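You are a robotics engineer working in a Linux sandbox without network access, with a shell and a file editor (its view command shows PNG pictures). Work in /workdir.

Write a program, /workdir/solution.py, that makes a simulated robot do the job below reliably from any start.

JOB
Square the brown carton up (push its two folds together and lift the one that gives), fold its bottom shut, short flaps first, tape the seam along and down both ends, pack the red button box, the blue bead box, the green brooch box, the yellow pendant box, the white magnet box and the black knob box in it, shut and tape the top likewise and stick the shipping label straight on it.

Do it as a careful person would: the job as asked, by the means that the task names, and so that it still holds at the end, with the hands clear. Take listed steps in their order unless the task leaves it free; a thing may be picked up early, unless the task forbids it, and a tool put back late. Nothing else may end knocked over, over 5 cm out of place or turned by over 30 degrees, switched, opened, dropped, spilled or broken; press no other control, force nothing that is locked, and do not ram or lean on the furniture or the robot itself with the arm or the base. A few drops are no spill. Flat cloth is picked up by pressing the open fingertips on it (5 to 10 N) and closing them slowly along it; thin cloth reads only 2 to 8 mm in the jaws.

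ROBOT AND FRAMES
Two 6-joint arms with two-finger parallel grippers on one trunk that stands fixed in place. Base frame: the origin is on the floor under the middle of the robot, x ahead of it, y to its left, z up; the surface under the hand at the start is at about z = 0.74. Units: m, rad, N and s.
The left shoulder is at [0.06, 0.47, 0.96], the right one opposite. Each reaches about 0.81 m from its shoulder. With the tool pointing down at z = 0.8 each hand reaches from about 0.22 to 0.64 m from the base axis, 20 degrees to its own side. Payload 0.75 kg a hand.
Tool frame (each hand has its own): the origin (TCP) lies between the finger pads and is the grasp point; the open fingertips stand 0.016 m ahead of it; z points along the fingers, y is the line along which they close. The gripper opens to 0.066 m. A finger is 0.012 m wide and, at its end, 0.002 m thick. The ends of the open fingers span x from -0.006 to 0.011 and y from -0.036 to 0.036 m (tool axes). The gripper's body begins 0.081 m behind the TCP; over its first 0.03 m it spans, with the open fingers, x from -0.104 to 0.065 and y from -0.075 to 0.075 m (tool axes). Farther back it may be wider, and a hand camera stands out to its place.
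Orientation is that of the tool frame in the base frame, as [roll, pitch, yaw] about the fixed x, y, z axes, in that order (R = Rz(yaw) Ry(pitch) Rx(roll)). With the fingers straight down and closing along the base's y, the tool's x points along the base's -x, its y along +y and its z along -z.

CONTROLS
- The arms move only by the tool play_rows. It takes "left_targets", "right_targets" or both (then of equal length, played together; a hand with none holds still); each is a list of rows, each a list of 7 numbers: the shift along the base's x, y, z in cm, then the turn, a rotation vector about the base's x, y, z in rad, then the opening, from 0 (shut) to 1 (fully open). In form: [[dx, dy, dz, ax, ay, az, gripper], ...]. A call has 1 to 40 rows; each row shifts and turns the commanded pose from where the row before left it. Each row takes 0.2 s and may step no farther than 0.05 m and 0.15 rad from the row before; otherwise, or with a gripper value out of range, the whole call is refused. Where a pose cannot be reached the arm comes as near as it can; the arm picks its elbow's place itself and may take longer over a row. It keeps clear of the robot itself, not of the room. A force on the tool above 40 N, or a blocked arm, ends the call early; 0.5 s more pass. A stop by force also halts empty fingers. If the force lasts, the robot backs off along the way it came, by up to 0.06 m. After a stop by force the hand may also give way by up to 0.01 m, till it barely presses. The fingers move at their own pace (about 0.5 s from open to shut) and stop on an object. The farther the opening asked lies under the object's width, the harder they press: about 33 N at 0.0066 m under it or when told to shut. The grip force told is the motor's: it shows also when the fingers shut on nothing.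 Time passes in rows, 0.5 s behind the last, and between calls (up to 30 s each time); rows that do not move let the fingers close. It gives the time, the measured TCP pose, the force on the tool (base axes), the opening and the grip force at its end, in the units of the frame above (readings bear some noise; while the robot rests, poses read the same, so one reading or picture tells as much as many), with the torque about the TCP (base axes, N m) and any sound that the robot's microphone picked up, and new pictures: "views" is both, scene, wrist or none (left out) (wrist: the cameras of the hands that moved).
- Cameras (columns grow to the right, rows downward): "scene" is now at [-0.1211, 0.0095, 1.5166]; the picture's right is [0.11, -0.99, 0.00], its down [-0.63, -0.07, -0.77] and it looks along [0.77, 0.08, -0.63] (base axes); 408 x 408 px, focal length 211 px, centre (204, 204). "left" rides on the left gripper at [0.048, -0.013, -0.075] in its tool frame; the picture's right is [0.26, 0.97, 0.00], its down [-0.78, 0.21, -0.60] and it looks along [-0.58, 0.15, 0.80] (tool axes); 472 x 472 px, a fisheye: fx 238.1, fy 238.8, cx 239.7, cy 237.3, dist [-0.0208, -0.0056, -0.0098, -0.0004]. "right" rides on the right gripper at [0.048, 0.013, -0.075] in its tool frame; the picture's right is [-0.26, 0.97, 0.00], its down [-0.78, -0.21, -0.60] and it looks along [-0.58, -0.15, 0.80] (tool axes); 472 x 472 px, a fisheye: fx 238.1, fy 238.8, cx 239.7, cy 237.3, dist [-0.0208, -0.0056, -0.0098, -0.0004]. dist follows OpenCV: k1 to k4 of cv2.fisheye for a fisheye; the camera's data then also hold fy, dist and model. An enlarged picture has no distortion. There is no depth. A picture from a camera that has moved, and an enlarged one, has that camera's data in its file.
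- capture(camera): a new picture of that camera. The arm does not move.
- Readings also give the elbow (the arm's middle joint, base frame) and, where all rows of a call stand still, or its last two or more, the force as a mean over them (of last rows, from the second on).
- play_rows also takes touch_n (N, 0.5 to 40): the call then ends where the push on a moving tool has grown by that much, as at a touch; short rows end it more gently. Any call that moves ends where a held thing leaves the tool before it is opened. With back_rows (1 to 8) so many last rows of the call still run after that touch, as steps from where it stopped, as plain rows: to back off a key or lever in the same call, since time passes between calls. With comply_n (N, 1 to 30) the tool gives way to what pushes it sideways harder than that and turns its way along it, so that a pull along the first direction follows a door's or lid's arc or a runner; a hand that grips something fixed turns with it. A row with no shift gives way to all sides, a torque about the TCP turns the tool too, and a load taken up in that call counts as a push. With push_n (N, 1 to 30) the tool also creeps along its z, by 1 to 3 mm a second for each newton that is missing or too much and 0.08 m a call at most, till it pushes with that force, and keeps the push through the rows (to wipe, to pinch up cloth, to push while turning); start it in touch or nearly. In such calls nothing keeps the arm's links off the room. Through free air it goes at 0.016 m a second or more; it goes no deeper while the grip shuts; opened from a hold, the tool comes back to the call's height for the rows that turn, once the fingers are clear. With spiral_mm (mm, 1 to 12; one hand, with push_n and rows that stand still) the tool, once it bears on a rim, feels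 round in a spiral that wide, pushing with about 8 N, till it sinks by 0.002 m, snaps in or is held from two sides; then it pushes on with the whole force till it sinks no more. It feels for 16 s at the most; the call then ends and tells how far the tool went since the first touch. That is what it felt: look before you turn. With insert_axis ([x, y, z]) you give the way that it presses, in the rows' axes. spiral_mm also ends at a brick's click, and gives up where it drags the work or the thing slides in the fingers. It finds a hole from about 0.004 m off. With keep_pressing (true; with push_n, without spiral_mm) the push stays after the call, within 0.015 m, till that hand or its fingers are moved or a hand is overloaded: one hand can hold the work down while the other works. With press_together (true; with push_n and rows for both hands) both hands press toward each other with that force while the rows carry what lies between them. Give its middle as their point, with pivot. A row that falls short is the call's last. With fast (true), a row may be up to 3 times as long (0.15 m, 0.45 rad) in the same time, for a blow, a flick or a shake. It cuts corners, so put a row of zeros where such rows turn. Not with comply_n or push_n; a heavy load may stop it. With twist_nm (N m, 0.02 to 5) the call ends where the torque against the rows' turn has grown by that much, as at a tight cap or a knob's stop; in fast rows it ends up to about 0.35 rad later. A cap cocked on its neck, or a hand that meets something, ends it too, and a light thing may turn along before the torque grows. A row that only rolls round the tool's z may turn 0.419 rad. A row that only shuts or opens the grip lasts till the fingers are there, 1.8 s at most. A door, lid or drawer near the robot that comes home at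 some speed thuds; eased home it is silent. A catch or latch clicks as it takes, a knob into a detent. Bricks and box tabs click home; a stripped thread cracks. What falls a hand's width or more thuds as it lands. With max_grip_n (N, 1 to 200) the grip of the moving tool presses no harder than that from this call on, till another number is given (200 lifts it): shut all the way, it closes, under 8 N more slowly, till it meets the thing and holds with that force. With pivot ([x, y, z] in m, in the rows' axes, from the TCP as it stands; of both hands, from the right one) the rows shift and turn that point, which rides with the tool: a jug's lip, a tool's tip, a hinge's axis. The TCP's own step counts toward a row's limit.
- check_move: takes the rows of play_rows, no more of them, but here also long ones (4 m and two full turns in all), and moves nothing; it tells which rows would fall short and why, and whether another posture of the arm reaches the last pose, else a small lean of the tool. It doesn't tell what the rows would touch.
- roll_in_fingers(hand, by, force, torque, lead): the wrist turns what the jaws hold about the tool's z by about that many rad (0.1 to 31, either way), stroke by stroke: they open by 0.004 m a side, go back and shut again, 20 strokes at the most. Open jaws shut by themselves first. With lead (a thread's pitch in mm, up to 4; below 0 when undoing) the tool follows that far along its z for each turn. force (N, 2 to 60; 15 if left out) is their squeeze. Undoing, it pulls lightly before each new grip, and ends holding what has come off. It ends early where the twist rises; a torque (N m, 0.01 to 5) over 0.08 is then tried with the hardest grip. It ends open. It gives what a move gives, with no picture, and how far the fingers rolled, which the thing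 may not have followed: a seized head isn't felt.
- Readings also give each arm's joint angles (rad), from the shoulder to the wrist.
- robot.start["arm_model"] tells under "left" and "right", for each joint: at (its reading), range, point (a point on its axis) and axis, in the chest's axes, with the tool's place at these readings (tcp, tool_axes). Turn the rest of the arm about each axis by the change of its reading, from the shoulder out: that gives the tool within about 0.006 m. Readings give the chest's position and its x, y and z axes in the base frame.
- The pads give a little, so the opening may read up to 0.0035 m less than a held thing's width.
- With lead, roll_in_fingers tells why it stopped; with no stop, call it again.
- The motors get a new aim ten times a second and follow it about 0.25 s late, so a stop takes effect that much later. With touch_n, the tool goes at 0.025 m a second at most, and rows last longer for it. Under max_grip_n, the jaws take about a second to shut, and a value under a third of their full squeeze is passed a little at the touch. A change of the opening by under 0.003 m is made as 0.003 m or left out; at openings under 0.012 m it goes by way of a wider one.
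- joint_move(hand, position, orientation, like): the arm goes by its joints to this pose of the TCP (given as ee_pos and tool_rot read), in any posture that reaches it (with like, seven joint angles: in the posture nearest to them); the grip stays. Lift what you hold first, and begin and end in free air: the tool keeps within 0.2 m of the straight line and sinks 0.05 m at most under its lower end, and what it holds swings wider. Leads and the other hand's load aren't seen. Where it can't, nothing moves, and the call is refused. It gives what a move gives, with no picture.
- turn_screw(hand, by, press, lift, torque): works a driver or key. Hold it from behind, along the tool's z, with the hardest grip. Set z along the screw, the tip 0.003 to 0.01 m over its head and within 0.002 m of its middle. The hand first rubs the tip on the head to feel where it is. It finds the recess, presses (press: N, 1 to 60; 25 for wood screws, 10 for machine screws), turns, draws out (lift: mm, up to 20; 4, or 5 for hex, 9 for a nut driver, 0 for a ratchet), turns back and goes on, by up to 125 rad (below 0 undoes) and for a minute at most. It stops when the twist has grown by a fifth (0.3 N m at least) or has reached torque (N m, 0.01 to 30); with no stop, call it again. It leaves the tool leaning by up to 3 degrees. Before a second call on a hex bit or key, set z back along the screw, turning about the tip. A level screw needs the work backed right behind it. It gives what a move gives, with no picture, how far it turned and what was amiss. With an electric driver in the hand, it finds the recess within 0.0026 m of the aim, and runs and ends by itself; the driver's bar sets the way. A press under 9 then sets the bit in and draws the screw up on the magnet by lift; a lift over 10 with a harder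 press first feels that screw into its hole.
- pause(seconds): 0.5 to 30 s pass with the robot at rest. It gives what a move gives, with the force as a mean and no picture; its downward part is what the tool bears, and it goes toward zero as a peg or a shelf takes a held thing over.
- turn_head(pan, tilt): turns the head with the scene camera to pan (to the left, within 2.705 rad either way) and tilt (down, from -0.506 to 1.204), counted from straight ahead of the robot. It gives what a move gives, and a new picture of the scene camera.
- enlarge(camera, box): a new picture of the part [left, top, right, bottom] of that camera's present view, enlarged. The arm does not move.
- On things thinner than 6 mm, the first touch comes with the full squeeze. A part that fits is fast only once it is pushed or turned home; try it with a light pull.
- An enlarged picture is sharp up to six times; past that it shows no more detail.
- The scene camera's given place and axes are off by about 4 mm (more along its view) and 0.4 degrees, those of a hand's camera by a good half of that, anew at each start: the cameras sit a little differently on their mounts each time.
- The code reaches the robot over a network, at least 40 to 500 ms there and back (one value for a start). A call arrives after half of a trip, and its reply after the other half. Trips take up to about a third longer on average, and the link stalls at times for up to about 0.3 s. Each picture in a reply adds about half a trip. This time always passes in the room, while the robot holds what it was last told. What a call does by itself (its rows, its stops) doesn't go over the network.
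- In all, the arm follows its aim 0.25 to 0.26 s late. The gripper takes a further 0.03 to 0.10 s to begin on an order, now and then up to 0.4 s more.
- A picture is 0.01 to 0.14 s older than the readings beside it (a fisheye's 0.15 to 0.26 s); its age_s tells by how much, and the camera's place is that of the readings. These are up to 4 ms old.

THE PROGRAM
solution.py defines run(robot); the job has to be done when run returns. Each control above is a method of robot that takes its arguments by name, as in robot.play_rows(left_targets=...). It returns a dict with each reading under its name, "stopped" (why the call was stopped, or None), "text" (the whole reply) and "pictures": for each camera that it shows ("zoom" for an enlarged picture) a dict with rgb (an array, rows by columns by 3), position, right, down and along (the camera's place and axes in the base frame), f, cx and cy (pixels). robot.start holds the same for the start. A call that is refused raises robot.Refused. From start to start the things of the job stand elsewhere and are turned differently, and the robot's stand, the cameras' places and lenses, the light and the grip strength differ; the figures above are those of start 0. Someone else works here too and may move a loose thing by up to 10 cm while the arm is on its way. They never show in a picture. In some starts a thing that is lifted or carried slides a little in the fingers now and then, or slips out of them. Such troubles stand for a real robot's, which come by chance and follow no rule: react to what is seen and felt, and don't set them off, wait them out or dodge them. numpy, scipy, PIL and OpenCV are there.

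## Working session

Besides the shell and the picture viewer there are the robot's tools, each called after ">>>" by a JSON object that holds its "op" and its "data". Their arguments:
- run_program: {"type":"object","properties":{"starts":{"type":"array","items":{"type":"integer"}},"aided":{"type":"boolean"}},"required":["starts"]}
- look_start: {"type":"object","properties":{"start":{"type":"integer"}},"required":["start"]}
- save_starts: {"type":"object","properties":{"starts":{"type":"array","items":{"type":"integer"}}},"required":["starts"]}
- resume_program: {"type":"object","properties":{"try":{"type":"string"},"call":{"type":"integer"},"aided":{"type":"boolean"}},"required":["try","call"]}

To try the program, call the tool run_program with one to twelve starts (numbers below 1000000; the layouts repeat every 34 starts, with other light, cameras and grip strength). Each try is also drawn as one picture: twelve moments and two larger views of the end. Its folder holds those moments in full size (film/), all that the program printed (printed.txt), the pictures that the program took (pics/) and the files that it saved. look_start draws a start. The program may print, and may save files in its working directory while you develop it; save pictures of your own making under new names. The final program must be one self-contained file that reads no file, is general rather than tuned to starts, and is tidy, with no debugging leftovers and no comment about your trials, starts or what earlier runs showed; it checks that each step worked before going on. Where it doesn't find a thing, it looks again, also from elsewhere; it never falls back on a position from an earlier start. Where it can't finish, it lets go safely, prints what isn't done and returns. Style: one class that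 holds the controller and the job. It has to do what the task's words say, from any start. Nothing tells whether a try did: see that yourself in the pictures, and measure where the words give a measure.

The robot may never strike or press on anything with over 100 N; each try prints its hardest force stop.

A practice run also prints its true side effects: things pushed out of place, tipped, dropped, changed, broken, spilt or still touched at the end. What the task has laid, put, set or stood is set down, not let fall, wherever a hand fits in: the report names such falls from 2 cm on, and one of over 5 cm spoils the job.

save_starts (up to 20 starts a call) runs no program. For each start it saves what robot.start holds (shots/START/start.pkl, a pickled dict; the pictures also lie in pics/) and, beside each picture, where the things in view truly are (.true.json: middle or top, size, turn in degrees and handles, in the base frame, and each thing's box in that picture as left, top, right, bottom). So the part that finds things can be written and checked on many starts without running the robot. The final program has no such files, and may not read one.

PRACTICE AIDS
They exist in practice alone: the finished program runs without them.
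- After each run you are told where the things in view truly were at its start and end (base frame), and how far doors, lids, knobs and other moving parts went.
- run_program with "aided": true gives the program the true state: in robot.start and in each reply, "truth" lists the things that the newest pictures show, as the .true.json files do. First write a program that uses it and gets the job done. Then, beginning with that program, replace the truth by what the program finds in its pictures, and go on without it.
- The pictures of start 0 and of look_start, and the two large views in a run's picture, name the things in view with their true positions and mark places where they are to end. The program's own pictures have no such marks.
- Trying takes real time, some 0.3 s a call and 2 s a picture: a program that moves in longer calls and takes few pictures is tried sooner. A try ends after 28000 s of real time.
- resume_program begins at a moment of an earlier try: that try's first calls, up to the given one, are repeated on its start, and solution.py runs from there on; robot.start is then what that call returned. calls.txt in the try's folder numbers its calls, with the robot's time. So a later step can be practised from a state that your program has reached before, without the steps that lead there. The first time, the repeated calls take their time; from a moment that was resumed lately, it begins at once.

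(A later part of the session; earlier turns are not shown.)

```bash
cd /workdir && cat dev/sq.py dev/e16.py dev/fold.py
```

```text
UP=V(0,0,1)
def tipw(P,R,g=1):
    """waypoint that puts the leading corner of the fingertips at P"""
    return (P-R@V(-.006,0,.016),R,g)
def go2(c,L,**k): return c.go(left=[x[0] for x in L],right=[x[1] for x in L],**k)
def slide(c,M,yaw,M2,yaw2):
    def at(M,yaw,z):
        u=V(-np.sin(yaw*D),np.cos(yaw*D),0); P=V(M[0],M[1],z)
        return tipw(P+.11*u,aim(yaw-90,20)),tipw(P-.11*u,aim(yaw+90,20))
    go2(c,[at(M,yaw,.85)],say=False); go2(c,[at(M,yaw,.775)],fix=1,say=False)
    go2(c,[at(M,yaw,.746)],free=False,step=.01,say=False); go2(c,[at(M2,yaw2,.746)],free=False,step=.008,n=4,say=False)
    go2(c,[at(M2,yaw2,.79)],step=.01,say=False)
def open5(c):
    x=.465
    RL=aim(-90,15); RR=aim(90,15)
    c.go(left=(V(x,.222,.85),RL,1),right=(V(x,-.166,.85),RR,1),say=False)
    c.go(left=(V(x,.222,.785),RL,1),right=(V(x,-.166,.785),RR,1),fix=1,say=False)
    c.go(left=(V(x,.222,.758),RL,1),right=(V(x,-.166,.759),RR,1),free=False,step=.01,say=False)
    c.go(left=(V(x,.208,.758),RL,1),right=(V(x,-.148,.759),RR,1),step=.005,free=False,say=False)
    for a in (10,30):
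        t=a*D
        c.go(right=(V(x,-.005-.142*np.cos(t),.757+.142*np.sin(t)),aim(90,15+a/3),1),left=(V(x,.208+a*.00005,.758),aim(-90,15+min(a,60)/3),1),step=.008,free=False,say=False)
def square(c,C,yaw,goal,top=150):
    u=V(-np.sin(yaw*D),np.cos(yaw*D),0)
    A0=V(C[0],C[1],.745)-.105*u
    def at(th,over,dz=0,back=0):
        psi=45*D*np.clip((th-60)/90,0,1); t=np.pi-th*D+psi
        w=np.cos(t)*u+np.sin(t)*UP; f=np.cos(psi)*u+np.sin(psi)*UP
        B=.21*f; Cc=.15*w
        k=np.clip((th-30)/60,0,1); A=A0*(1-k)+k*(V(*goal,.745)-.105*u)
        d=unit(B-Cc); lean=15+30*np.clip(th/90,0,1)
        return tipw(A+B-d*over/2+UP*dz,aim(yaw-90,lean)),tipw(A+Cc+d*over/2+UP*dz,aim(yaw+90,lean))
    for seq in ((45,60),(75,),(90,),(105,),(120,),(135,),(top,),(135,120),(105,90)):
        go2(c,[at(a,.025 if seq[0]<=seq[-1] else .012) for a in seq],free=False,step=.012); c.state()
        if seq[-1] in (120,top): c.zoom(V(.43,0.02,.85),.28)
    go2(c,[at(90,-.06,.01)],free=False,step=.012); c.state(); c.zoom(V(.43,0.02,.85),.28)
def turn(c,M,yaw,a0,a1,M2,yaw2=None,g=.55,half=.109,top=.9,lean=42):
    """two-hand squeeze on the end walls, roll about the long axis from a0 to a1 (hand angles)"""
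    yaw2=yaw if yaw2 is None else yaw2
    def at(M,yaw,a,o):
        Z=Rz(yaw*D); u=Z@V(0,1,0)
        return tipw(M+u*(half-o/2),Z@Ry(a*D)@aim(-90,lean),g),tipw(M-u*(half-o/2),Z@Ry(a*D)@aim(90,lean),g)
    u=Rz(yaw*D)@V(0,1,0)
    go2(c,[at(M,yaw,a0,-.04)],fix=1,say=False); over=.02
    for i in range(3):
        go2(c,[at(M,yaw,a0,over)],free=False,step=.008,hold=1)
        d=(c.pos('left')-c.p['left']-c.pos('right')+c.p['right'])@u
        if d>.015: break
        over+=.02-d
    H=V(M[0],M[1],top); H2=V(M2[0],M2[1],top)
    go2(c,[at(H,yaw,a0,over)]+[at(H+(H2-H)*t,yaw+(yaw2-yaw)*t,a0+(a1-a0)*t,over) for t in(.25,.5,.75,1)],free=False,step=.015,turn=.08); c.state()
    go2(c,[at(M2,yaw2,a1,over)],free=False,step=.01); c.state()
    go2(c,[at(M2,yaw2,a1,-.02)],free=False,step=.01,say=False); c.state()
def stand(c,h,M,F,M2,yaw2,lean=15,off=.04):
    """M tube centre lying, F centre of the upper flap; pinch it and stand the tube at M2"""
    s=SG[h]; G=F+V(-.008,-s*off,0); R0=Ry(-90*D)@aim(90*s,lean)
    c.one(h,(G-.07*R0[:,2]+V(0,0,.05),R0,.6),joint=True,say=False)
    c.one(h,(G-.05*R0[:,2],R0,.6),fix=1,say=False); c.one(h,(G,R0,.6),fix=1)
    c.one(h,(None,None,0),hold=4,free=False); c.state()
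    W=[]
    for t in np.linspace(0,1,7)[1:]:
        Q=Rz(yaw2*t*D)@Ry(95*D*t); Mt=M+(M2-M)*t; Mt[2]=.74+.075*np.cos(t*np.pi/2)+.123*np.sin(t*np.pi/2)+.025*min(1,3*t)
        W.append((Mt+Q@(G-M),Q@R0,0))
    c.one(h,W,step=.015,turn=.08); c.state(); c.zoom(M2,.25)
    Q=Rz(yaw2*D)@Ry(90*D); P=V(M2[0],M2[1],.861)+Q@(G-M)
    c.one(h,(P,Q@R0,0),step=.008,free=False); c.one(h,(None,None,.6),hold=3,free=False,say=False)
    c.one(h,(P-.06*(Q@R0)[:,2],None,.6),say=False); c.state(); c.zoom(M2,.25)
def stand2(c,h,M,F,M2,yaw2,lean=30,off=.04):
    s=SG[h]; G=F+V(-.008,-s*off,0); R0=Ry(-90*D)@aim(90*s,lean)
    c.one(h,(G-.07*R0[:,2]+V(0,0,.05),R0,.6),joint=True,say=False)
    c.one(h,(G-.05*R0[:,2],R0,.6),fix=1,say=False); c.one(h,(G,R0,.6),fix=1,say=False)
    c.one(h,(None,None,0),hold=4,free=False,say=False)
    W=[]
    for t in np.linspace(0,1,7)[1:]:
        Q=Rz(yaw2*t*D)@Ry(92*D*t); Mt=M+(M2-M)*t; Mt[2]=.74+.075*np.cos(t*np.pi/2)+.123*np.sin(t*np.pi/2)+.025*min(1,3*t)
        W.append((Mt+Q@(G-M),Q@R0,0))
    c.one(h,W,step=.015,turn=.08,say=False)
    Q=Rz(yaw2*D)@Ry(90*D); P=V(M2[0],M2[1],.870)+Q@(G-M)
    c.one(h,(P,Q@R0,0),step=.008,free=False); c.state()
def main(c):
    resume(c,'027_start4')
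    c.go(left=(V(.4,.28,.95),aim(-60,20),1),right=(V(.33,-.17,.98),aim(60,30),1),say=False)
    stand2(c,'right',V(.448,.036,.815),V(.363,.015,.89),V(.40,.04,.863),0)
    c.dump('ctl0.pkl')
    B=np.array(c.T['back wall']['centre']); yaw=c.T['brown carton']['yaw']*D; n=V(-np.cos(yaw),-np.sin(yaw),0); m=V(n[1],-n[0],0); azn=np.degrees(np.arctan2(n[1],n[0]))
    H=V(B[0],B[1],.912)+.103*n-.075*m
    def at(a,r=.05,out=0,off=.012):
        t=a*D; lean=45-15*np.clip((a-60)/60,0,1)
        d=np.cos(t)*UP-np.sin(t)*n; o=np.cos(t)*n+np.sin(t)*UP
        R=aim(azn+180,lean); return (H+off*m+r*d+o*(.004+out)-.016*R[:,2],R,1)
    c.go(left=at(0,.11,.06),joint=True,say=False)
    c.go(left=at(0,.05,.05),fix=1,say=False)
    for seq in((0,),(10,),(20,),(30,45),(60,75),(90,),(75,60,45,30,15),(30,45,60,75,90,105),(120,),(135,),(120,105,90,75,60,45,30)):
        c.go(left=[at(a) for a in seq],free=False,step=.012); c.state()
        if seq[-1] in(90,135,30,15,10): c.zoom(V(.4,.04,.92),.22)
    c.dump()
import os; MOCK=os.getcwd()=="/tmp/mock"
def axes(phi): return V(np.cos(phi*D),np.sin(phi*D),0),V(np.sin(phi*D),-np.cos(phi*D),0)
def tip(P,R,g): return (P-.016*R[:,2],R,g)
def where(c,C=None,phi=None):
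    if MOCK and C is not None: return C,phi
    return where2(c,C,phi)
def short(c,h,C,phi,zh):
    s=-SG[h]; u,v=axes(phi); H=C+s*.103*u+zh*UP
    def at(a,r=.05,out=0):
        t=a*D; lean=45-15*np.clip((a-60)/60,0,1)
        d=np.cos(t)*UP-s*np.sin(t)*u; o=s*np.cos(t)*u+np.sin(t)*UP
        return tip(H+.005*v+r*d+o*(.004+out),aim(phi+90+90*s,lean),1)
    c.one(h,at(0,.11,.04),joint=True,say=False); c.one(h,at(0,.05,.025),fix=1,say=False)
    for seq in((0,15,30,45),(60,75),(90,105),(120,135),(120,105,90,60,30)):
        c.one(h,[at(a) for a in seq],free=False,step=.012); c.state()
    c.one(h,at(0,.11,.06),say=False)
def pinch(c,h,C,phi,zh):
    s=-SG[h]; u,v=axes(phi); R=aim(phi+90+90*s,30); G=C+.075*v+s*.04*u+(zh+.05)*UP
    c.one(h,(G-.07*R[:,2],R,.6),joint=True,say=False,fix=1); c.one(h,(G,R,.6),fix=1,say=False)
    c.one(h,(None,None,0),hold=4,free=False)
def unpinch(c,h):
    c.one(h,(None,None,.6),hold=3,free=False,say=False); c.one(h,(c.p[h]-.07*c.R[h][:,2],None,.6),say=False)
def carry(c,h,C,phi,C2,phi2):
    p,R=c.p[h],c.R[h]; W=[]
    for t in np.linspace(0,1,6):
        Q=Rz((phi2-phi)*t*D); W.append((C+(C2-C)*t+Q@(p-C)+.015*UP,Q@R,0))
    c.one(h,W+[(W[-1][0]-.015*UP,None,0)],step=.015,turn=.08,free=False)
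def longs(c,C,phi,zh):
    u,v=axes(phi)
    def at(a,r=.052,out=0):
        t=a*D; w=[]
        for s,R in((1,aim(phi+135,47)),(-1,aim(phi-55,45))):
            d=np.cos(t)*UP-s*np.sin(t)*v; o=s*np.cos(t)*v+np.sin(t)*UP
            w.append(tip(C+.005*s*u+zh*UP+s*.073*v+r*d+o*(.004+out),R,0))
        return w
    a=at(10,.11,.03); c.go(left=a[0],right=a[1],joint=True,say=False); go2(c,[at(10,.055,.02)],fix=1,say=False)
    go2(c,[at(a,.055-.014*a/90) for a in (15,30,45,60,75,90)]+[at(90,.041,-.008)],free=False,step=.012,hold=6); c.state()
    go2(c,[at(75,.045),at(55,.05),at(35,.06,.02)],free=False,step=.012,say=False)
    RL=aim(phi+180,30); P=C+(zh+.004)*UP+.07*u
    c.go(right=(c.p['right']-.1*v+.05*UP,None,0),left=[(c.p["left"]+.03*UP,None,0),(c.p["left"]+.04*UP,aim(phi+135,25),0),tip(P+.08*UP,RL,1)],say=False); C,phi=where(c,C,phi); c.zoom(C+.92*UP,.2)
    u,v=axes(phi); RL=aim(phi+180,30); P=C+(zh+.004)*UP+.07*u
    c.go(left=tip(P+.06*UP,RL,1),fix=1,say=False)
    c.go(left=tip(P-.012*UP,RL,1),free=False,step=.008); c.state(); c.zoom(C+.92*UP,.2)
def gunpose(c):
    c.take(c.robot.capture(camera='scene')); t=c.T['red tape gun']; R=c.rot('right'); p=c.pos('right')
    a=np.array(t['centre']); b=np.array(t['handles'][0])
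    print('   gun',a,b,t['yaw'],t['tilt'],'in tool',R.T@(a-p),R.T@(b-p)); return t
def gunin(c):
    """gun axes and roller in the right tool's frame, from the truth"""
    if MOCK: G=Ry(-MB*D); a,b=G@V(.04,-.018,-.008),G@V(-.054,0,-.008)
    else:
        c.take(c.robot.capture(camera='right')); c.take(c.robot.capture(camera='scene')); t=c.T['red tape gun']; R=c.rot('right'); p=c.pos('right')
        a=R.T@(np.array(t['centre'])-p); b=R.T@(np.array(t['handles'][0])-p)
    d=a-b; be=np.arctan2(d[2],d[0]); ya=np.arcsin(d[1]/np.linalg.norm(d))+10.25*D
    print('   gun in tool',np.round(a*1000),np.round(b*1000),'beta %.1f yaw %.1f'%(be/D,ya/D))
    G=Ry(-be)@np.diag([1.,-1,-1]); return G,a+G@V(.141,-.051,0)
def gunat(gun,C,phi,s,z,lam,lat=0):
    u,v=axes(phi); gx=-np.cos(lam*D)*UP-np.sin(lam*D)*u; W=np.c_[gx,np.cross(-v,gx),-v]; R=W@gun[0].T
    return (C+s*u+lat*v+z*UP-R@gun[1],R,0)
MB=27
def getgun(c,lean=22):
    H=V(.41,-.278,.781)+V(.056,0,0); R=aim(0,lean,180)
    c.go(right=(H-.05*R[:,2],R,.7),fix=1,say=False); c.go(right=(H+V(0,0,-.011),R,.7),fix=1,step=.012)
    c.go(right=(None,None,0),hold=4,free=False); gunin(c); LOAD["right"]=1
    c.go(right=[(H+V(0,0,.08),R,0),(H+V(.02,.02,.22),aim(45,45,-80),0),(H+V(.04,.08,.33),aim(50,65,0),0)],joint=True,step=.035,turn=.14); return gunin(c)
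def tape(c,C,phi,top,dbg=True):
    u,v=axes(phi); h='right'
    def tw():
        r=c.pos(h)+c.rot(h)@gun[1]-C-top*UP; print('  s %.0f lat %.0f z %.0f'%(r@u*1000,r@v*1000,r[2]*1000),'dq',np.round((c.q[h]-c.qm(h))*1000),'q5 %.2f'%c.qm(h)[4]); return r@u,r[2]
    def to(*W,step=.006,free=False,**k): c.go(right=[gunat(gun,C,phi,s,top+z,lam) for s,z,lam in W],free=free,step=step,turn=.06,say=False,**k); print(W[-1],end=''); return tw()
    gun=gunin(c); c.go(right=gunat(gun,C,phi,-.15,top+.02,-8,-.05),joint=True,say=False); gun=gunin(c)
    c.go(right=gunat(gun,C,phi,-.135,top-.045,-8),fix=1,say=False); gun=gunin(c)
    sw,_=to((-.088,-.045,-8),hold=1); to((-.088,-.004,-8)); to((-.09,.022,-8),hold=1); to((-.097,.018,-8),free=True)
    s,z=to((-.097,-.018,-10)); assert MOCK or z>.006
    to((-.01,-.018,-12))
    c.go(left=[(c.p['left']+.05*UP,None,1),tip(C+(top+.08)*UP+.13*v+.05*u,aim(phi+120,40),1)],say=False); c.state()
    to((.05,-.018,-12)); to((.098,-.018,-5)); c.state(); gun=gunin(c)
    to((.098,.018,-5),free=True); to(*[(.105,.018,a) for a in(15,30,45,55)],step=.02,free=True); gun=gunin(c); C,phi=where(c,C,phi); c.zoom(C+(top+.04)*UP,.2); u,v=axes(phi)
    P=C+top*UP-.02*u+.01*v; RL=aim(phi+120,35)
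    c.go(left=tip(P+.04*UP,RL,1),fix=1,say=False); c.go(left=tip(P-.012*UP,RL,1),free=False,step=.008)
    to((.128,.015,55),(.126,-.006,55),free=True); to((.088,-.006,55)); to((.088,-.04,55)); c.state(); c.zoom(C+.1*u+top*UP,.14)
    to((.125,-.04,55),free=True); to((.16,-.02,50),free=True); to((.17,.04,30),free=True,step=.015); c.state()
    c.go(right=gunat(gun,C,phi,.05,top+.1,0,-.14),say=False); c.go(left=tip(C+(top+.1)*UP+.13*v+.05*u,aim(phi+120,40),1),say=False); c.state(); c.zoom(C+top*UP,.17)
def putgun(c,lean=28):
    H=V(.41,-.278,.781)+V(.056,0,0); R=aim(0,lean,180)
    c.go(right=(H+V(.04,.08,.33),aim(50,65,0),0),say=False)
    c.go(right=[(H+V(.02,.02,.22),aim(45,45,-80),0),(H+V(0,0,.07),R,0)],joint=True,step=.035,turn=.14); gunin(c)
    c.go(right=(H+V(0,0,-.011),R,0),step=.012,free=False); gunin(c); LOAD['right']=0
    c.go(right=(None,None,.7),hold=2,free=False,say=False); c.go(right=(H-.06*R[:,2]+.03*UP,R,.7),say=False); print(c.T['red tape gun'])
def shift(c,C,phi,C2,phi2,z,lean=25):
    def at(t,out,dz=0):
        u,v=axes(phi+(phi2-phi)*t); w=[]
        for s in(1,-1):
            d=s*unit(u+v); w.append(tip(C+(C2-C)*t+s*(.105*u+.075*v)+(out-.033)*d+(z+dz)*UP,aim(np.degrees(np.arctan2(-d[1],-d[0])),lean),1))
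        return w
    a=at(0,.055,.11); c.go(left=a[0],right=a[1],joint=True,say=False); go2(c,[at(0,.03)],fix=1,say=False)
    go2(c,[at(0,-.004)],free=False,step=.01); c.state(); go2(c,[at(t,-.004) for t in np.linspace(0,1,7)[1:]],free=False,step=.012); c.state()
    go2(c,[at(1,.035),at(1,.045,.1)],say=False)
def tipover(c,C,phi,C2,lean=55,a0=-40):
    def at(t,out,dz=0):
        M=C+(C2-C)*t+(.864*(1-t)+.815*t+dz)*UP; Q=Rz((phi-90)*(1-t)*D); Y=Q@Ry(90*t*D)
        return [tip(M+Y@V(-.025,s*(.105+out),0),Y@Ry(a0*D)@aim(-90*s,lean,180),.65) for s in(1,-1)]
    a=at(0,.04,.06); c.go(left=a[0],right=a[1],joint=True,say=False); go2(c,[at(0,.02)],fix=1,say=False)
    go2(c,[at(0,-.012)],free=False,step=.008,hold=1); c.state()
    go2(c,[at(t,-.012,max(0,.075*np.sin(t*np.pi/2)+.124*np.cos(t*np.pi/2)-.124*(1-t)-.075*t)+.02) for t in np.linspace(0,1,7)],free=False,step=.015,turn=.08); c.state(); c.zoom(C2+.85*UP,.25)
    go2(c,[at(1,-.012,-.004)],free=False,step=.008); c.state(); go2(c,[at(1,.025),at(1,.04,.1)],say=False); c.state()
def upright(c,h,M,M2,yaw2,zc,lean=30,off=.04):
    s=SG[h]; G=M+V(-.093,-s*off,.075); R0=Ry(-90*D)@aim(90*s,lean)
    c.one(h,(G-.07*R0[:,2]+V(0,0,.05),R0,.6),joint=True,say=False)
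    c.one(h,(G-.05*R0[:,2],R0,.6),fix=1,say=False); c.one(h,(G,R0,.6),fix=1,say=False)
    c.one(h,(None,None,0),hold=4,free=False); W=[]
    for t in np.linspace(0,1,7)[1:]:
        Q=Rz(yaw2*t*D)@Ry(92*D*t); Mt=M+(M2-M)*t; Mt[2]=.74+.075*np.cos(t*np.pi/2)+(zc-.74)*np.sin(t*np.pi/2)+.025*min(1,3*t)
        W.append((Mt+Q@(G-M),Q@R0,0))
    c.one(h,W,step=.015,turn=.08,say=False); c.state()
    Q=Rz(yaw2*D)@Ry(90*D); c.one(h,(V(M2[0],M2[1],zc)+Q@(G-M),Q@R0,0),step=.008,free=False); c.state()
def where2(c,C=None,phi=None):
    if MOCK: return C,phi
    c.state(); t=c.T['brown carton']; p=phi+(t['yaw']-phi+90)%180-90; v=axes(p)[1]; M=V(*t['centre'][:2],0); return M-np.sign((M-C)@v)*.0765*v,p
def spread(c,C,phi,zh=.84,peak=85):
    u,v=axes(phi)
    def at(a,r=.05,out=0):
        t=a*D; w=[]
        for k,R in((1,aim(phi+180,30)),(-1,aim(phi,30))):
            d=np.cos(t)*UP+k*np.sin(t)*v; o=-k*np.cos(t)*v+np.sin(t)*UP
            w.append(tip(C+zh*UP+k*.073*v+r*d+o*(.004+out),R,0))
        return w
    a=at(0,.12,.018); c.go(left=a[0],right=a[1],joint=True,say=False); go2(c,[at(0,.055,.018)],fix=1,say=False)
    go2(c,[at(a,.055-.01*a/90) for a in np.linspace(0,peak,7)],free=False,step=.012); c.state()
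    go2(c,[at(a,.05,o) for a,o in((peak*.7,0),(peak*.4,.005),(20,.02))]+[at(0,.12,.018)],say=False); c.state()
def flip(c,C,phi,C2,w,H,k,lean=35,a0=45,turn=57):
    def at(th,out,dz=0):
        t=th*D; f=min(1,th/70); Q=Rz((phi-90)*(1-f)*D)
        x=(w/2*np.cos(t)-H/2*np.sin(t)+H/2)*(th>70)+(th<=70)*f*(w/2*np.cos(70*D)-H/2*np.sin(70*D)+H/2)
        M=C+(C2-C)*f+V(x,0,.74+w/2*np.sin(t)+H/2*np.cos(t)+dz)
        return [tip(M+Q@Ry(-t)@V(k[0],s*(.11+out),k[1]),Q@Ry((a0-min(th,turn))*D)@aim(-90*s,lean,-90*s),0) for s in(1,-1)]
    a=at(0,.04,.04); c.go(left=a[0],right=a[1],joint=True,say=False); go2(c,[at(0,.02)],fix=1,say=False)
    go2(c,[at(0,-.008)],free=False,step=.008,hold=1)
    go2(c,[at(0,-.008,.015)]+[at(t,-.008,.015) for t in(15,30,45,60)],free=False,step=.012,turn=.08); c.state(); c.zoom(C+.85*UP,.2)
    go2(c,[at(70,-.008,.003),at(80,-.008),at(90,-.008,-.003)],free=False,step=.008); c.state()
    go2(c,[at(90,.025),at(90,.04,.05)],say=False); c.state()
def pack(c,C,phi,name,s,t,lean=20):
    h='left'; u,v=axes(phi); b=c.T[name]; P=V(*b['centre'][:2],.780); az=phi-90 if t>0 else phi-270
    a0=(b['yaw']+45)%90-45-(0 if t>0 else 90); R=aim(a0,lean)
    c.go(left=(P+.14*UP,R,1),joint=True,say=False); c.go(left=(P+.04*UP,R,1),fix=1,say=False); c.go(left=(P,R,1),step=.012,say=False)
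    c.go(left=(None,None,0),hold=4,max_grip_n=15); c.go(left=(P+.19*UP,R,0),say=False)
    Q=mat(-v*np.sign(s)*22*D)
    if (Q@UP)@u*s>0: Q=Q.T
    R=Q@aim(az,lean); G=C+s*u+t*v+(.748+.028*Q[2,2]+.026*np.sqrt(1-Q[2,2]**2)+.002)*UP
    Rh=Q@aim(az,lean if t>0 else 5); Hi=G+.175*UP-.5*s*u
    c.go(left=(Hi,Rh,0),joint=True,say=False); c.go(left=(G+.08*(Q@UP)-.003*t/abs(t)*v,R,0),fix=1,say=False)
    c.go(left=(G,R,0),step=.012,free=False); c.zoom(C+.86*UP,.17); c.go(left=(None,None,.88),hold=2,free=False,say=False)
    c.go(left=[(G+.06*(Q@UP),R,.88),(Hi,Rh,.88)],step=.02,say=False); c.state()
    b=c.T[name]; d=np.array(b['centre'])-C; print('  box',np.round([d@u,d@v,d[2]],3),b['yaw'],b.get('tilt'))
def shut1(c,C,phi,zh,a0,lift):
    u,v=axes(phi); H=C+.103*u+(zh-.004)*UP
    def at(a,r=.05,out=0):
        t=a*D; lean=45-15*np.clip((a-60)/60,0,1)
        return tip(H+.005*v+r*(np.cos(t)*UP-np.sin(t)*u)+(np.cos(t)*u+np.sin(t)*UP)*(.004+out),aim(phi+180,lean),1)
    c.go(left=at(0,.12,.04),joint=True,say=False); c.go(left=at(0,.055,.025),fix=1,say=False)
    c.go(left=[at(a) for a in range(0,136,15)],free=False,step=.012); c.state()
    c.go(left=[at(a,.055,.01) for a in(105,75,45)]+[at(10,.12,.01)],say=False); C,phi=lift(c,C,phi); u,v=axes(phi)
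    H=C-.073*v+zh*UP; R0=aim(phi+180,45); G=tip(H+.066*u-.002*v,R0,0)[0]; E=.075*(np.cos(a0*D)*UP+np.sin(a0*D)*v)
    c.go(left=(G+E+.035*UP+.03*u,R0,.6),fix=1,say=False)
    c.go(left=[(G+E-.018*UP+.02*u,R0,.6),(G+.05*UP+.015*u,R0,.5),(G+.025*UP,R0,.45),(G,R0,.45)],free=False,step=.012); c.state()
    c.go(left=(None,None,0),hold=4,free=False,max_grip_n=200); c.state(); c.zoom(C+zh*UP,.2)
    unpinch(c,'right'); K=C-.103*u+(zh-.004)*UP
    def at(a,r=.042,out=0):
        t=a*D; return tip(K+.015*v+r*(np.cos(t)*UP+np.sin(t)*u)+(.007+out)*(np.sin(t)*UP-np.cos(t)*u),aim(phi,45),.4)
    c.go(right=at(0,.12,.04),joint=True,say=False); c.go(right=at(0,.055,.025),fix=1,say=False)
    c.go(right=[at(a,.055-.015*a/105) for a in range(0,106,15)],free=False,step=.012); c.state()
    def rot(a):
        Q=mat(u*a*D); return (H+Q@(G-H),Q@R0,0)
    c.go(left=[rot(a) for a in(10,20,30,40,50)],free=False,step=.012,turn=.08); c.state(); c.zoom(C+zh*UP,.2)
    c.go(right=[at(60,.05,.02),at(20,.09,.04)],step=.015,say=False)
    K=C+.073*v+zh*UP
    def at(a,r=.05,out=0):
        t=a*D; P=r*(np.cos(t)*UP-np.sin(t)*v)+(.008+out)*(np.sin(t)*UP+np.cos(t)*v)
        if a<0: P=.075*(np.cos(t)*UP-np.sin(t)*v)-.02*UP+(.008+out)*v
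        return tip(K-.03*u+P,aim(phi,45),0)
    a=at(a0,.055,.022); c.go(right=[tip(K-.12*u+.12*UP,aim(phi,45),0),(a[0]+.045*UP-.03*u,None,0),a],fix=1,say=False)
    c.go(right=[at(a,.055-.01*max(a,0)/90) for a in np.linspace(a0,100,10)],free=False,step=.012); c.state()
    c.go(right=[at(a,.05,.005) for a in(75,45,25)]+[at(15,.1,.03)],say=False)
    c.go(left=[rot(a) for a in(40,30,20)],free=False,step=.012,turn=.08,say=False); c.go(left=(None,None,.4),hold=2,free=False,say=False)
    Q=mat(u*20*D); c.go(left=(c.p['left']+Q@(.1*UP+.04*u),None,.4),say=False); c.state(); c.zoom(C+zh*UP,.2)
def unspread(c,C,phi,zh):
    u,v=axes(phi)
    def at(t,z,g): return [(C+k*(.04+(z-.05)*.5)*u-k*t*v+(zh+z)*UP,aim(phi+90+90*k,30),g) for k in(1,-1)]
    a=at(.103,.13,.85); c.go(left=a[0],right=a[1],joint=True,say=False); go2(c,[at(.103,.1,.85)],fix=1,say=False)
    go2(c,[at(.103,.053,.85),at(.09,.051,.4),at(.075,.05,0)],free=False,step=.012,n=2,hold=2,max_grip_n=200); c.state()
    c.go(left=(None,None,.7),hold=2,free=False,say=False); c.go(left=at(.08,.13,.7)[0],say=False); c.state()
```

```bash
cd /workdir && for f in e32 e33 e34 e35 e20 calib body mock; do echo "#### $f"; cat dev/$f.py; done; cat mk.sh lv.sh
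```

```text
#### e32
LIMIT=900
def main(c):
    resume(c,'056_start4',4,False)
    for h in SH: c.sync(h); c.g[h]=1
    C,phi=where(c,V(.40,.04,0),90)
    c.go(left=(V(.4,.24,1.0),aim(-90,35),0),right=(V(.4,-.16,1.0),aim(90,35),0),joint=True,say=False)
    flip(c,C,phi,V(.41,.04,0),.15,.175,(.03,.026))
    t=c.T['brown carton']; print(t,c.T['inside']); assert MOCK or t['tilt']!=90
    C=V(.41,.04,0) if MOCK else V(t['centre'][0]+.0365,t['centre'][1],0)
    flip(c,C,90,V(.39,.05,0),.175,.15,(-.002,.022)); c.dump('ctl0.pkl'); assert MOCK or c.T['inside']['top'][2]<.76
    C,phi=where2(c,V(.39,.05,0),90)
    c.go(left=(V(.4,.24,1.02),aim(-90,35),0),right=(V(.4,-.16,1.02),aim(90,35),0),joint=True,say=False)
    spread(c,C,phi); c.zoom(V(.4,.04,.85),.2); c.go(right=(V(.4,-.25,1.02),aim(90,20),0),say=False); c.dump('ctl1.pkl')
    C,phi=where2(c,C,phi)
    for n,s,t in(('red button box',.056,.036),('blue bead box',-.056,.036),('green brooch box',0,.036),('yellow pendant box',.056,-.036),('white magnet box',-.056,-.036),('black knob box',0,-.036)):
        pack(c,C,phi,n,s,t); C,phi=where2(c,C,phi); assert MOCK or c.T[n]['centre'][2]<.79
    c.go(left=(V(.4,.3,1.02),aim(-90,20),1),joint=True,say=False); c.zoom(V(.4,.04,.85),.2); c.cols=4; c.size=340
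#### e33
LIMIT=900
def main(c):
    resume(c,'060_start4',4,False)
    C,phi=where2(c,V(.39,.05,0),90)
    c.go(left=(V(.4,.24,1.02),aim(-90,35),0),right=(V(.4,-.16,1.02),aim(90,35),0),joint=True,say=False)
    spread(c,C,phi); c.zoom(V(.4,.04,.85),.2); c.go(right=(V(.4,-.25,1.02),aim(90,20),0),say=False); c.dump('ctl1.pkl')
    C,phi=where2(c,C,phi)
    for n,s,t in(('red button box',.056,.036),('blue bead box',-.056,.036),('green brooch box',0,.036),('yellow pendant box',.056,-.036),('white magnet box',-.056,-.036),('black knob box',0,-.036)):
        pack(c,C,phi,n,s,t); C,phi=where2(c,C,phi); assert MOCK or c.T[n]['centre'][2]<.79
    c.go(left=(V(.4,.3,1.02),aim(-90,20),1),joint=True,say=False); c.zoom(V(.4,.04,.85),.2); c.cols=4; c.size=340
#### e34
LIMIT=900
def main(c):
    resume(c,'061_start4',4,False); C,phi=where2(c,V(.39,.046,0),90); zh=.84
    unspread(c,C,phi,zh); C,phi=where2(c,C,phi); shut1(c,C,phi,zh,-12,where2); C,phi=where2(c,C,phi); c.dump('ctl0.pkl'); assert MOCK or c.T['front top flap']['now']>30
    shift(c,C,phi,V(.41,.03,0),150,.805); C,phi=where2(c,V(.41,.03,0),150)
    longs(c,C,phi,zh); C,phi=where(c,C,phi); c.dump('ctl1.pkl')
    c.go(right=(V(.36,-.2,1.0),aim(90,5),.7),joint=True,say=False); c.take(c.robot.turn_head(pan=-.5,tilt=.75)); c.shot(); c.zoom(V(.5,-.407,.82),.11); c.take(c.robot.turn_head(pan=0,tilt=.75))
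    getgun(c,25); c.dump('ctl2.pkl'); tape(c,C,phi,.843); putgun(c); c.cols=4; c.size=340
#### e35
def main(c):
    resume(c,'056_start4',4,False)
    for h in SH: c.sync(h); c.g[h]=1
    C,phi=where(c,V(.40,.04,0),90)
    c.go(left=(V(.4,.24,1.0),aim(-90,35),1),right=(V(.4,-.16,1.0),aim(90,35),1),joint=True,say=False)
    shift(c,C,phi,V(.41,.03,0),150,.88); C,phi=where(c,V(.41,.03,0),150); u,v=axes(phi); top=.914
    c.go(left=(V(.4,.28,1.05),aim(-90,25),0),joint=True,say=False)
    def lab(): c.shot(); c.ims.pop(); t=c.T['shipping label']; print('   ',t['centre'],t['yaw'],t['tilt'],t['foot_top_z'],t['size'])
    c.take(c.robot.turn_head(pan=-.3,tilt=.8))
    M=V(.5,-.407,.827); K=V(-.052,-.03,0); R=aim(60,78,90); G=M+K
    c.go(right=(V(.40,-.45,.98),aim(60,30,90),.3),joint=True,say=False)
    c.go(right=(G-.07*R[:,2]+.01*UP,R,.3),joint=True,say=False); c.go(right=(G-.04*R[:,2],R,.3),fix=1)
    c.go(right=(G,R,.3),step=.01,fix=1); c.go(right=(None,None,0),hold=3,free=False); c.zoom(M,.12); lab()
    c.go(right=(G+V(-.04,0,.008),R,0),step=.008); lab(); c.go(right=(G+V(-.08,0,.06),R,0),step=.012); lab(); c.zoom(M+V(-.08,0,.06),.12)
    Q=Rz((phi-180)*D); R=Q@R; G=C-.03*v+top*UP+Q@K
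    c.go(right=[(V(.40,-.42,1.0),None,0),(G+.13*UP,R,0)],joint=True); c.go(right=(G+.07*UP-.01*u,R,0),fix=1); lab(); c.zoom(C+.88*UP,.14); c.dump('ctl0.pkl')
    c.go(right=(G+.04*UP-.008*u,R,0),step=.008); lab(); c.go(right=(G+.008*UP,R,0),step=.005); lab(); c.zoom(C+.85*UP,.14)
    RL=aim(phi+120,30,0); P=C-.03*v+top*UP
    c.go(left=tip(P-.02*u+.05*UP,RL,0),joint=True,fix=1,say=False); c.go(left=tip(P-.02*u-.008*UP,RL,0),step=.008,free=False); lab()
    c.go(right=(None,None,.2),hold=2); lab(); c.go(right=(G-.06*R[:,2]+.0*UP,R,.2),step=.008); lab(); c.zoom(C+.85*UP,.14)
    c.go(left=tip(P+.045*u-.008*UP,RL,0),step=.008,free=False); c.go(left=tip(P+.1*UP+.1*v,RL,0)); lab(); c.zoom(C+.85*UP,.14); c.cols=4; c.size=380
#### e20
VIEWS=[(0.29,0.21,0.93,-120,-20,-90),(0.46,0.18,0.93,-20,-20,-80),(0.49,0.33,0.93,-90,50,140),(0.37,0.36,0.97,-40,60,140),(0.3,0.2,0.94,-80,40,-100),(0.44,0.25,0.95,-150,50,-100),(0.49,0.24,0.95,50,60,-140),(0.46,0.19,0.94,10,60,-130)]
def both(x,y,z,az,lean,roll): return dict(left=(V(x,y,z),aim(az,lean,roll),1),right=(V(x,-y,z),aim(-az,lean,-roll),1))
def main(c):
    out=dict(scene=[],views=[])
    c.go(**both(.24,.5,1.05,0,0,0),joint=True,step=.04,turn=.13,say=False)
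    c.take(c.robot.turn_head(pan=0,tilt=.85)); out['head']=c.cam['scene']; c.ims.append(c.cam['scene']['rgb']); out['truth']=dict(c.T)
    for y in (.42,.14,-.14,-.42):
        out['scene'].append(c.zoom(V(.46,y,.745),.2))
    out['truth']=dict(c.T)
    for x in VIEWS:
        r=c.go(**both(*x),joint=True,step=.04,turn=.13,hold=2,say=False,views='wrist')
        if r['stopped']: print(r['stopped'])
        for h in SH: out['views'].append(dict(h=h,q=c.qm(h),pic=r['pictures'][h])); c.ims.append(r['pictures'][h]['rgb'])
    c.go(**both(.24,.5,1.05,0,0,0),joint=True,step=.04,turn=.13,say=False)
    pickle.dump(out,open('cal.pkl','wb')); c.cols=7; c.size=280
#### calib
import sys; sys.path.insert(0,'/workdir/dev')
from lib import *
import time
MM=.00125; X0,X1,Y0,Y1=.24,.68,-.6,.6
def grid(z):
    x=X1-MM*np.arange(int((X1-X0)/MM)); y=Y1-MM*np.arange(int((Y1-Y0)/MM))
    return np.stack([*np.meshgrid(x,y,indexing='ij'),np.full((len(x),len(y)),z)],-1)
def cell(rc,z): return np.c_[X1-MM*rc[:,0],Y1-MM*rc[:,1],np.full(len(rc),z)]
def warp(pic,G):
    uv=project(pic,G.reshape(-1,3)).reshape(*G.shape[:2],2).astype(np.float32)-.5
    n=pic['rgb'].shape[0]; ok=(uv>1).all(-1)&(uv<n-2).all(-1)&((G-pic['position'])@pic['along']>0)
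    return cv2.remap(np.ascontiguousarray(pic['rgb']),uv[...,0],uv[...,1],cv2.INTER_LINEAR),ok,uv
def axes_of(pic): return np.c_[pic['right'],pic['down'],pic['along']]
def posed(pic,p,A): return {**pic,'position':p,'right':A[:,0],'down':A[:,1],'along':A[:,2]}
def ortho(A): U,_,W=np.linalg.svd(A); return U@W

def band(im):
    g=im.astype(np.float32); return cv2.GaussianBlur(g,(0,0),1.3)-cv2.GaussianBlur(g,(0,0),8)
PRIOR=np.r_[[.005]*3,[.007]*3,np.tile(np.r_[[.015,.01,.01,.04,.02,.02],[.004,.004,.0015],[.002]*3,[.004]*3],2)]
def scene_pose(pic,x): return pic['position']+x[:3],mat(x[3:6])@axes_of(pic)
def hand_pose(v,x):
    h=v['h']; e=x[6:21] if h=='left' else x[21:36]
    p0,R0=fk(h,v['q'])[:2]; p,R=fk(h,v['q']+e[:6])[:2]; pic=v['pic']
    return p+e[6:9]+R@(R0.T@(pic['position']-p0)+e[9:12]),R@mat(e[12:15])@R0.T@axes_of(pic)
def matches(tiles,views,x,reach):
    rays=[];level=[];obs=[]; k=14
    for z in (.746,.786,.827):
        G=grid(z); M=np.zeros((*G.shape[:2],3),np.float32); seen=np.zeros(G.shape[:2],bool)
        for t in tiles:
            im,ok,_=warp(posed(t,*scene_pose(t,x)),G); ok2=cv2.erode(ok.astype(np.uint8),np.ones((9,9)))>0; M[ok2]=band(im)[ok2]; seen|=ok2
        room=cv2.erode(np.pad(seen[1:-1,1:-1],1).astype(np.uint8),np.ones((2*k+3,2*k+3)))
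        C=cv2.goodFeaturesToTrack(M.mean(2),260,.002,12,mask=room,blockSize=11)[:,0,::-1].astype(int)
        first=len(rays); rays+=list((cell(C,z)-scene_pose(tiles[0],x)[0])@mat(x[3:6])); level+=[z]*len(C)
        for j,v in enumerate(views):
            pic=posed(v['pic'],*hand_pose(v,x)); im,ok,_=warp(pic,G); W=np.pad(band(im),((reach,reach),(reach,reach),(0,0)))
            d=G-pic['position']; ok&=(np.linalg.norm(d,axis=2)<2*np.abs(d[...,2]))
            for i,(r,c) in enumerate(C):
                if not ok[r,c]: continue
                S=cv2.matchTemplate(W[r-k:r+k+1+2*reach,c-k:c+k+1+2*reach],M[r-k:r+k+1,c-k:c+k+1],cv2.TM_CCOEFF_NORMED)
                a,b=np.unravel_index(S.argmax(),S.shape)
                if S[a,b]<.72 or not(0<a<2*reach and 0<b<2*reach): continue
                ca=2*S[a,b]-S[a-1,b]-S[a+1,b]; cb=2*S[a,b]-S[a,b-1]-S[a,b+1]
                if min(ca,cb)<.01: continue
                rc=V(r+a-reach+(S[a+1,b]-S[a-1,b])/2/ca,c+b-reach+(S[a,b+1]-S[a,b-1])/2/cb)
                obs.append((first+i,j,*unit((cell(rc[None],z)[0]-pic['position'])@axes_of(pic))))
    return np.array(rays),np.array(level),np.array(obs)
def adjust(tiles,views,x,rays,level,obs,scales):
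    f,j,d=obs[:,0].astype(int),obs[:,1].astype(int),obs[:,2:]; z=level.copy(); n=len(z)
    sz=np.where(level<.76,.005,.002)
    def miss(x,z):
        p=scene_pose(tiles[0],x)[0]; a=rays[f]@mat(x[3:6]).T; A=p+a*((z[f]-p[2])/a[:,2])[:,None]
        poses=[hand_pose(v,x) for v in views]; c=np.array([q[0] for q in poses])[j]; b=np.einsum('nij,nj->ni',np.array([q[1] for q in poses])[j],d)
        return (c+b*((z[f]-c[:,2])/b[:,2])[:,None]-A)[:,:2]
    for s in scales:
        r=miss(x,z); J=np.stack([(miss(x+1e-5*e,z)-r)/1e-5 for e in np.eye(len(x))],-1); K=(miss(x,z+1e-5)-r)/1e-5
        w=1/(1+(r**2).sum(1)/s**2)**2/max(.0015,s/2)**2
        B=np.zeros((n,len(x))); np.add.at(B,f,np.einsum('n,nij,ni->nj',w,J,K))
        c=np.bincount(f,w*(K*K).sum(1),n)+1/sz**2; g=np.bincount(f,w*(K*r).sum(1),n)+(z-level)/sz**2
        H=np.einsum('n,nij,nik->jk',w,J,J)+np.diag(1/PRIOR**2)-B.T@(B/c[:,None])
        dx=-np.linalg.solve(H,np.einsum('n,nij,ni->j',w,J,r)+x/PRIOR**2-B.T@(g/c)); x=x+dx; z=z-(g+B@dx)/c
    e=np.linalg.norm(miss(x,z),axis=1); good=e<.002
    return x,np.bincount(j[good],minlength=len(views)),good.mean(),np.median(e[good]),z[np.bincount(f[good],minlength=n)>=3]
if __name__=='__main__':
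    TRUE={4:([-.95,-.47,.48,3.23,1.12,0],[6.5,3.4,0]),16:([.15,-.07,-.12,-.56,.65,-.46],[1.7,-.6,-.7]),10:([-.61,.13,.03,1.95,.74,-.2],[2.8,1.9,1.2])}
    for s in map(int,sys.argv[1:]):
        d=pickle.load(open(f'runs/039_start{s}/cal.pkl','rb')); x=np.zeros(36); t0=time.time()
        for reach,scales in((20,(.02,.012,.008,.005,.003)),(6,(.004,.003,.002,.0015,.0015))):
            m=matches(d['scene'],d['views'],x,reach); x,cnt,fr,med,z=adjust(d['scene'],d['views'],x,*m,scales)
            print(s,cnt,f'{fr:.2f} {med*1000:.2f} t{time.time()-t0:.1f}')
        print('  scene',np.round(x[:3]*1000,1),np.round(x[3:6]/D,2),'z',np.histogram(z,np.arange(.733,.76,.002))[0],np.median(z[(z>.77)&(z<.8)]),np.median(z[z>.81]))
        for o in(6,21): print('  ',np.round(x[o:o+6]/D,2),np.round(x[o+6:o+12]*1000,1),np.round(x[o+12:o+15]/D,2))
        if s in TRUE:
            for p,a in(((.45,.2,.76),(-90,15)),((.4,.13,.96),(-90,45)),((.47,.08,.93),(-90,30)),((.45,.35,.78),(0,0)),((.4,.05,.8),(-20,10)),((.45,.05,1.1),(-60,90))):
                q=ik('left',V(*p),aim(*a)); t=fk('left',q+V(*TRUE[s][0])*D)[0]+V(*TRUE[s][1])/1000; print('     raw',np.round((t-p)*1000),'left over',np.round((t-fk('left',q+x[6:12])[0]-x[12:15])*1000,1))
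        np.save(f'dev/x{s}.npy',x)
#### body
from lib import *
def boxpts(lo,hi,d=.012):
    ax=[np.linspace(a,b,max(2,int(np.ceil((b-a)/d))+1)) for a,b in zip(lo,hi)]
    P=np.array(np.meshgrid(*ax)).reshape(3,-1).T
    return P[(np.isclose(P,lo)|np.isclose(P,hi)).any(1)]
HAND=np.vstack([boxpts((-.028,-.078,-.10),(.028,.078,-.075)),boxpts((.04,-.025,-.095),(.065,.025,-.07)),boxpts((-.118,-.026,-.14),(-.065,.026,-.093)),boxpts((-.065,-.015,-.14),(0,.015,-.11)),boxpts((-.03,-.03,-.2),(.03,.03,-.1))])
def fingers(g):
    P=[]
    for z in np.linspace(.016,-.07,10):
        k=min(1,(.016-z)/.066)
        P+=[(x*(.006+.022*k),s*(g*.033+t*(.002+.024*k)),z) for x in(-1,0,1) for s in(-1,1) for t in(0,1)]
    return np.array(P)
def cloud(h,q,g):
    p,R,e,w=fk(h,q); A=np.vstack([HAND,fingers(g)])@R.T+p
    ax=unit(w-e); a=unit(np.cross(ax,V(0,0,1))); b=np.cross(ax,a)
    F=[e+(w-e)*t+.035*(np.cos(k)*a+np.sin(k)*b) for t in np.linspace(0,1.1,16) for k in np.arange(8)*np.pi/4]
    return np.vstack([A,F])
UP=V(0,0,1)
def axes(phi): return V(np.cos(phi*D),np.sin(phi*D),0),V(np.sin(phi*D),-np.cos(phi*D),0)
def tip(P,R,g): return (P-.016*R[:,2],R,g)
def plates(C,phi,zh,near=0,far=0,left=0,right=0,z0=.74):
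    """list of (origin, axes 3x3, half sizes)"""
    u,v=axes(phi); L=[]
    for n,t,d,w,a in((-v,u,.073,.105,near),(v,u,.073,.105,far),(u,v,.103,.069,left),(-u,v,.103,.069,right)):
        L.append((C+n*d+UP*(zh+z0)/2,np.c_[t,UP,n],V(w,(zh-z0)/2,.002)))
        e=np.cos(a*D)*UP-np.sin(a*D)*n; L.append((C+n*d+UP*zh+.0375*e,np.c_[t,e,np.cross(t,e)],V(w,.0375,.002)))
    return L
def dist(P,L): return min(np.linalg.norm(np.maximum(np.abs((P-o)@A)-h,0),axis=1).min() for o,A,h in L)
def far_part(h,q,g,skip=.04):
    P=cloud(h,q,g); p,R=fk(h,q)[:2]; return P[(P-p)@R[:,2]<.016-skip]
#### mock
"""dry run: python3 dev/mock.py START [RUN]  (perfect tracking, stale truth)"""
import sys,os,runpy,io,contextlib; sys.path.insert(0,'/workdir/dev')
from lib import *
from body import cloud
from scipy.spatial import cKDTree
class Robot:
    class Refused(Exception): pass
    def __init__(s,start,run=None,f='ctl'):
        st=pickle.load(open(f'/workdir/shots/{start}/start.pkl','rb')); s.pics={k:st.get(k) or st['pictures'][k] for k in('scene','left','right')}
        s.truth=[t for c in ('scene','left','right') for t in json.load(open(f'/workdir/shots/{start}/pics/000_{c}.true.json'))['things']]
        s.q={h:np.array(st[h+'_joint angles'])[[0,1,3,4,5,6]] for h in SH}; s.g={h:1 for h in SH}; s.t=0; s.n=0
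        if run:
            p,R,s.g,s.q,_,_,T=pickle.load(open(f'/workdir/runs/{run}/{f}.pkl','rb'))[:7]; s.truth=list(T.values())
        s.c=_ if run else {h:fk(h,servo(h,s.q[h],0))[:2] for h in SH}
        if run: s.q={h:iknear(h,*s.c[h],s.q[h]) for h in SH}
        pass; s.start=s.reply()
    def reply(s):
        s.n+=1; r={'stopped':None,'text':'','time_s':s.t,'truth':s.truth,'pictures':{**s.pics,'zoom':s.pics['scene']}}
        for h in SH:
            p,R=fk(h,s.q[h])[:2]; r.update({h+'_ee_pos':p,h+'_tool_rot':Rot.from_matrix(R).as_euler('xyz'),h+'_ft_force':np.zeros(3),h+'_ft_torque':np.zeros(3),h+'_grip_width':s.g[h]*.066,h+'_grasp_force':0.,h+'_joint angles':np.insert(s.q[h],2,0)})
        return r
    def play_rows(s,**k):
        n=max(len(k.get(h+'_targets',[])) for h in SH); dm=9; jm=(0,); zm=9
        for i in range(n):
            for h in SH:
                if h+'_targets' not in k: continue
                r=k[h+'_targets'][i]; p,R=s.c[h]; s.c[h]=(p+np.array(r[:3])/100,mat(r[3:6])@R); q=iknear(h,*s.c[h],s.q[h]); s.g[h]=r[6]
                if q is not None:
                    jm=max(jm,(np.abs(q-s.q[h]).max(),h,q[4])); mid=servo(h,s.q[h],0); pl=servo(h,s.q[h],1)-mid; s.q[h]=s.q[h]+np.sign(q-mid)*np.maximum(np.abs(q-mid)-pl,0)
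            a,b=[cloud(h,s.q[h],s.g[h]) for h in SH]; dm=min(dm,cKDTree(a).query(b)[0].min())
        if dm<.025 or jm[0]>.3:
            f=sys._getframe(); L=[]
            while f: L+=[f'{f.f_code.co_name}:{f.f_lineno}'] if 'solution' in f.f_code.co_filename else []; f=f.f_back
            print('WARN',L[1:3],'gap %.3f'%dm,'joint step',jm,file=sys.stderr)
        s.t+=.5+.2*n; return s.reply()
    def __getattr__(s,n): return lambda **k: s.reply()
os.makedirs('/tmp/mock',exist_ok=True); os.chdir('/tmp/mock'); r=Robot(*sys.argv[1:4])
with contextlib.redirect_stdout(io.StringIO()): runpy.run_path('/workdir/solution.py')['run'](r)
print('mock ok',round(r.t),'s',r.n,'calls')
#!/bin/bash
cat /workdir/dev/lib.py "$@" > /workdir/solution.py
#!/bin/bash
cd /workdir; d=$(ls -dt runs/* | head -1); if [ -f $d/${1:-sheet}.png ]; then cp $d/${1:-sheet}.png v.png; else python3 -c "
import cv2; cv2.imwrite('v.png',cv2.imread('$d/film.png')[600:,120:520])"; echo nosheet; fi; date +%T
```

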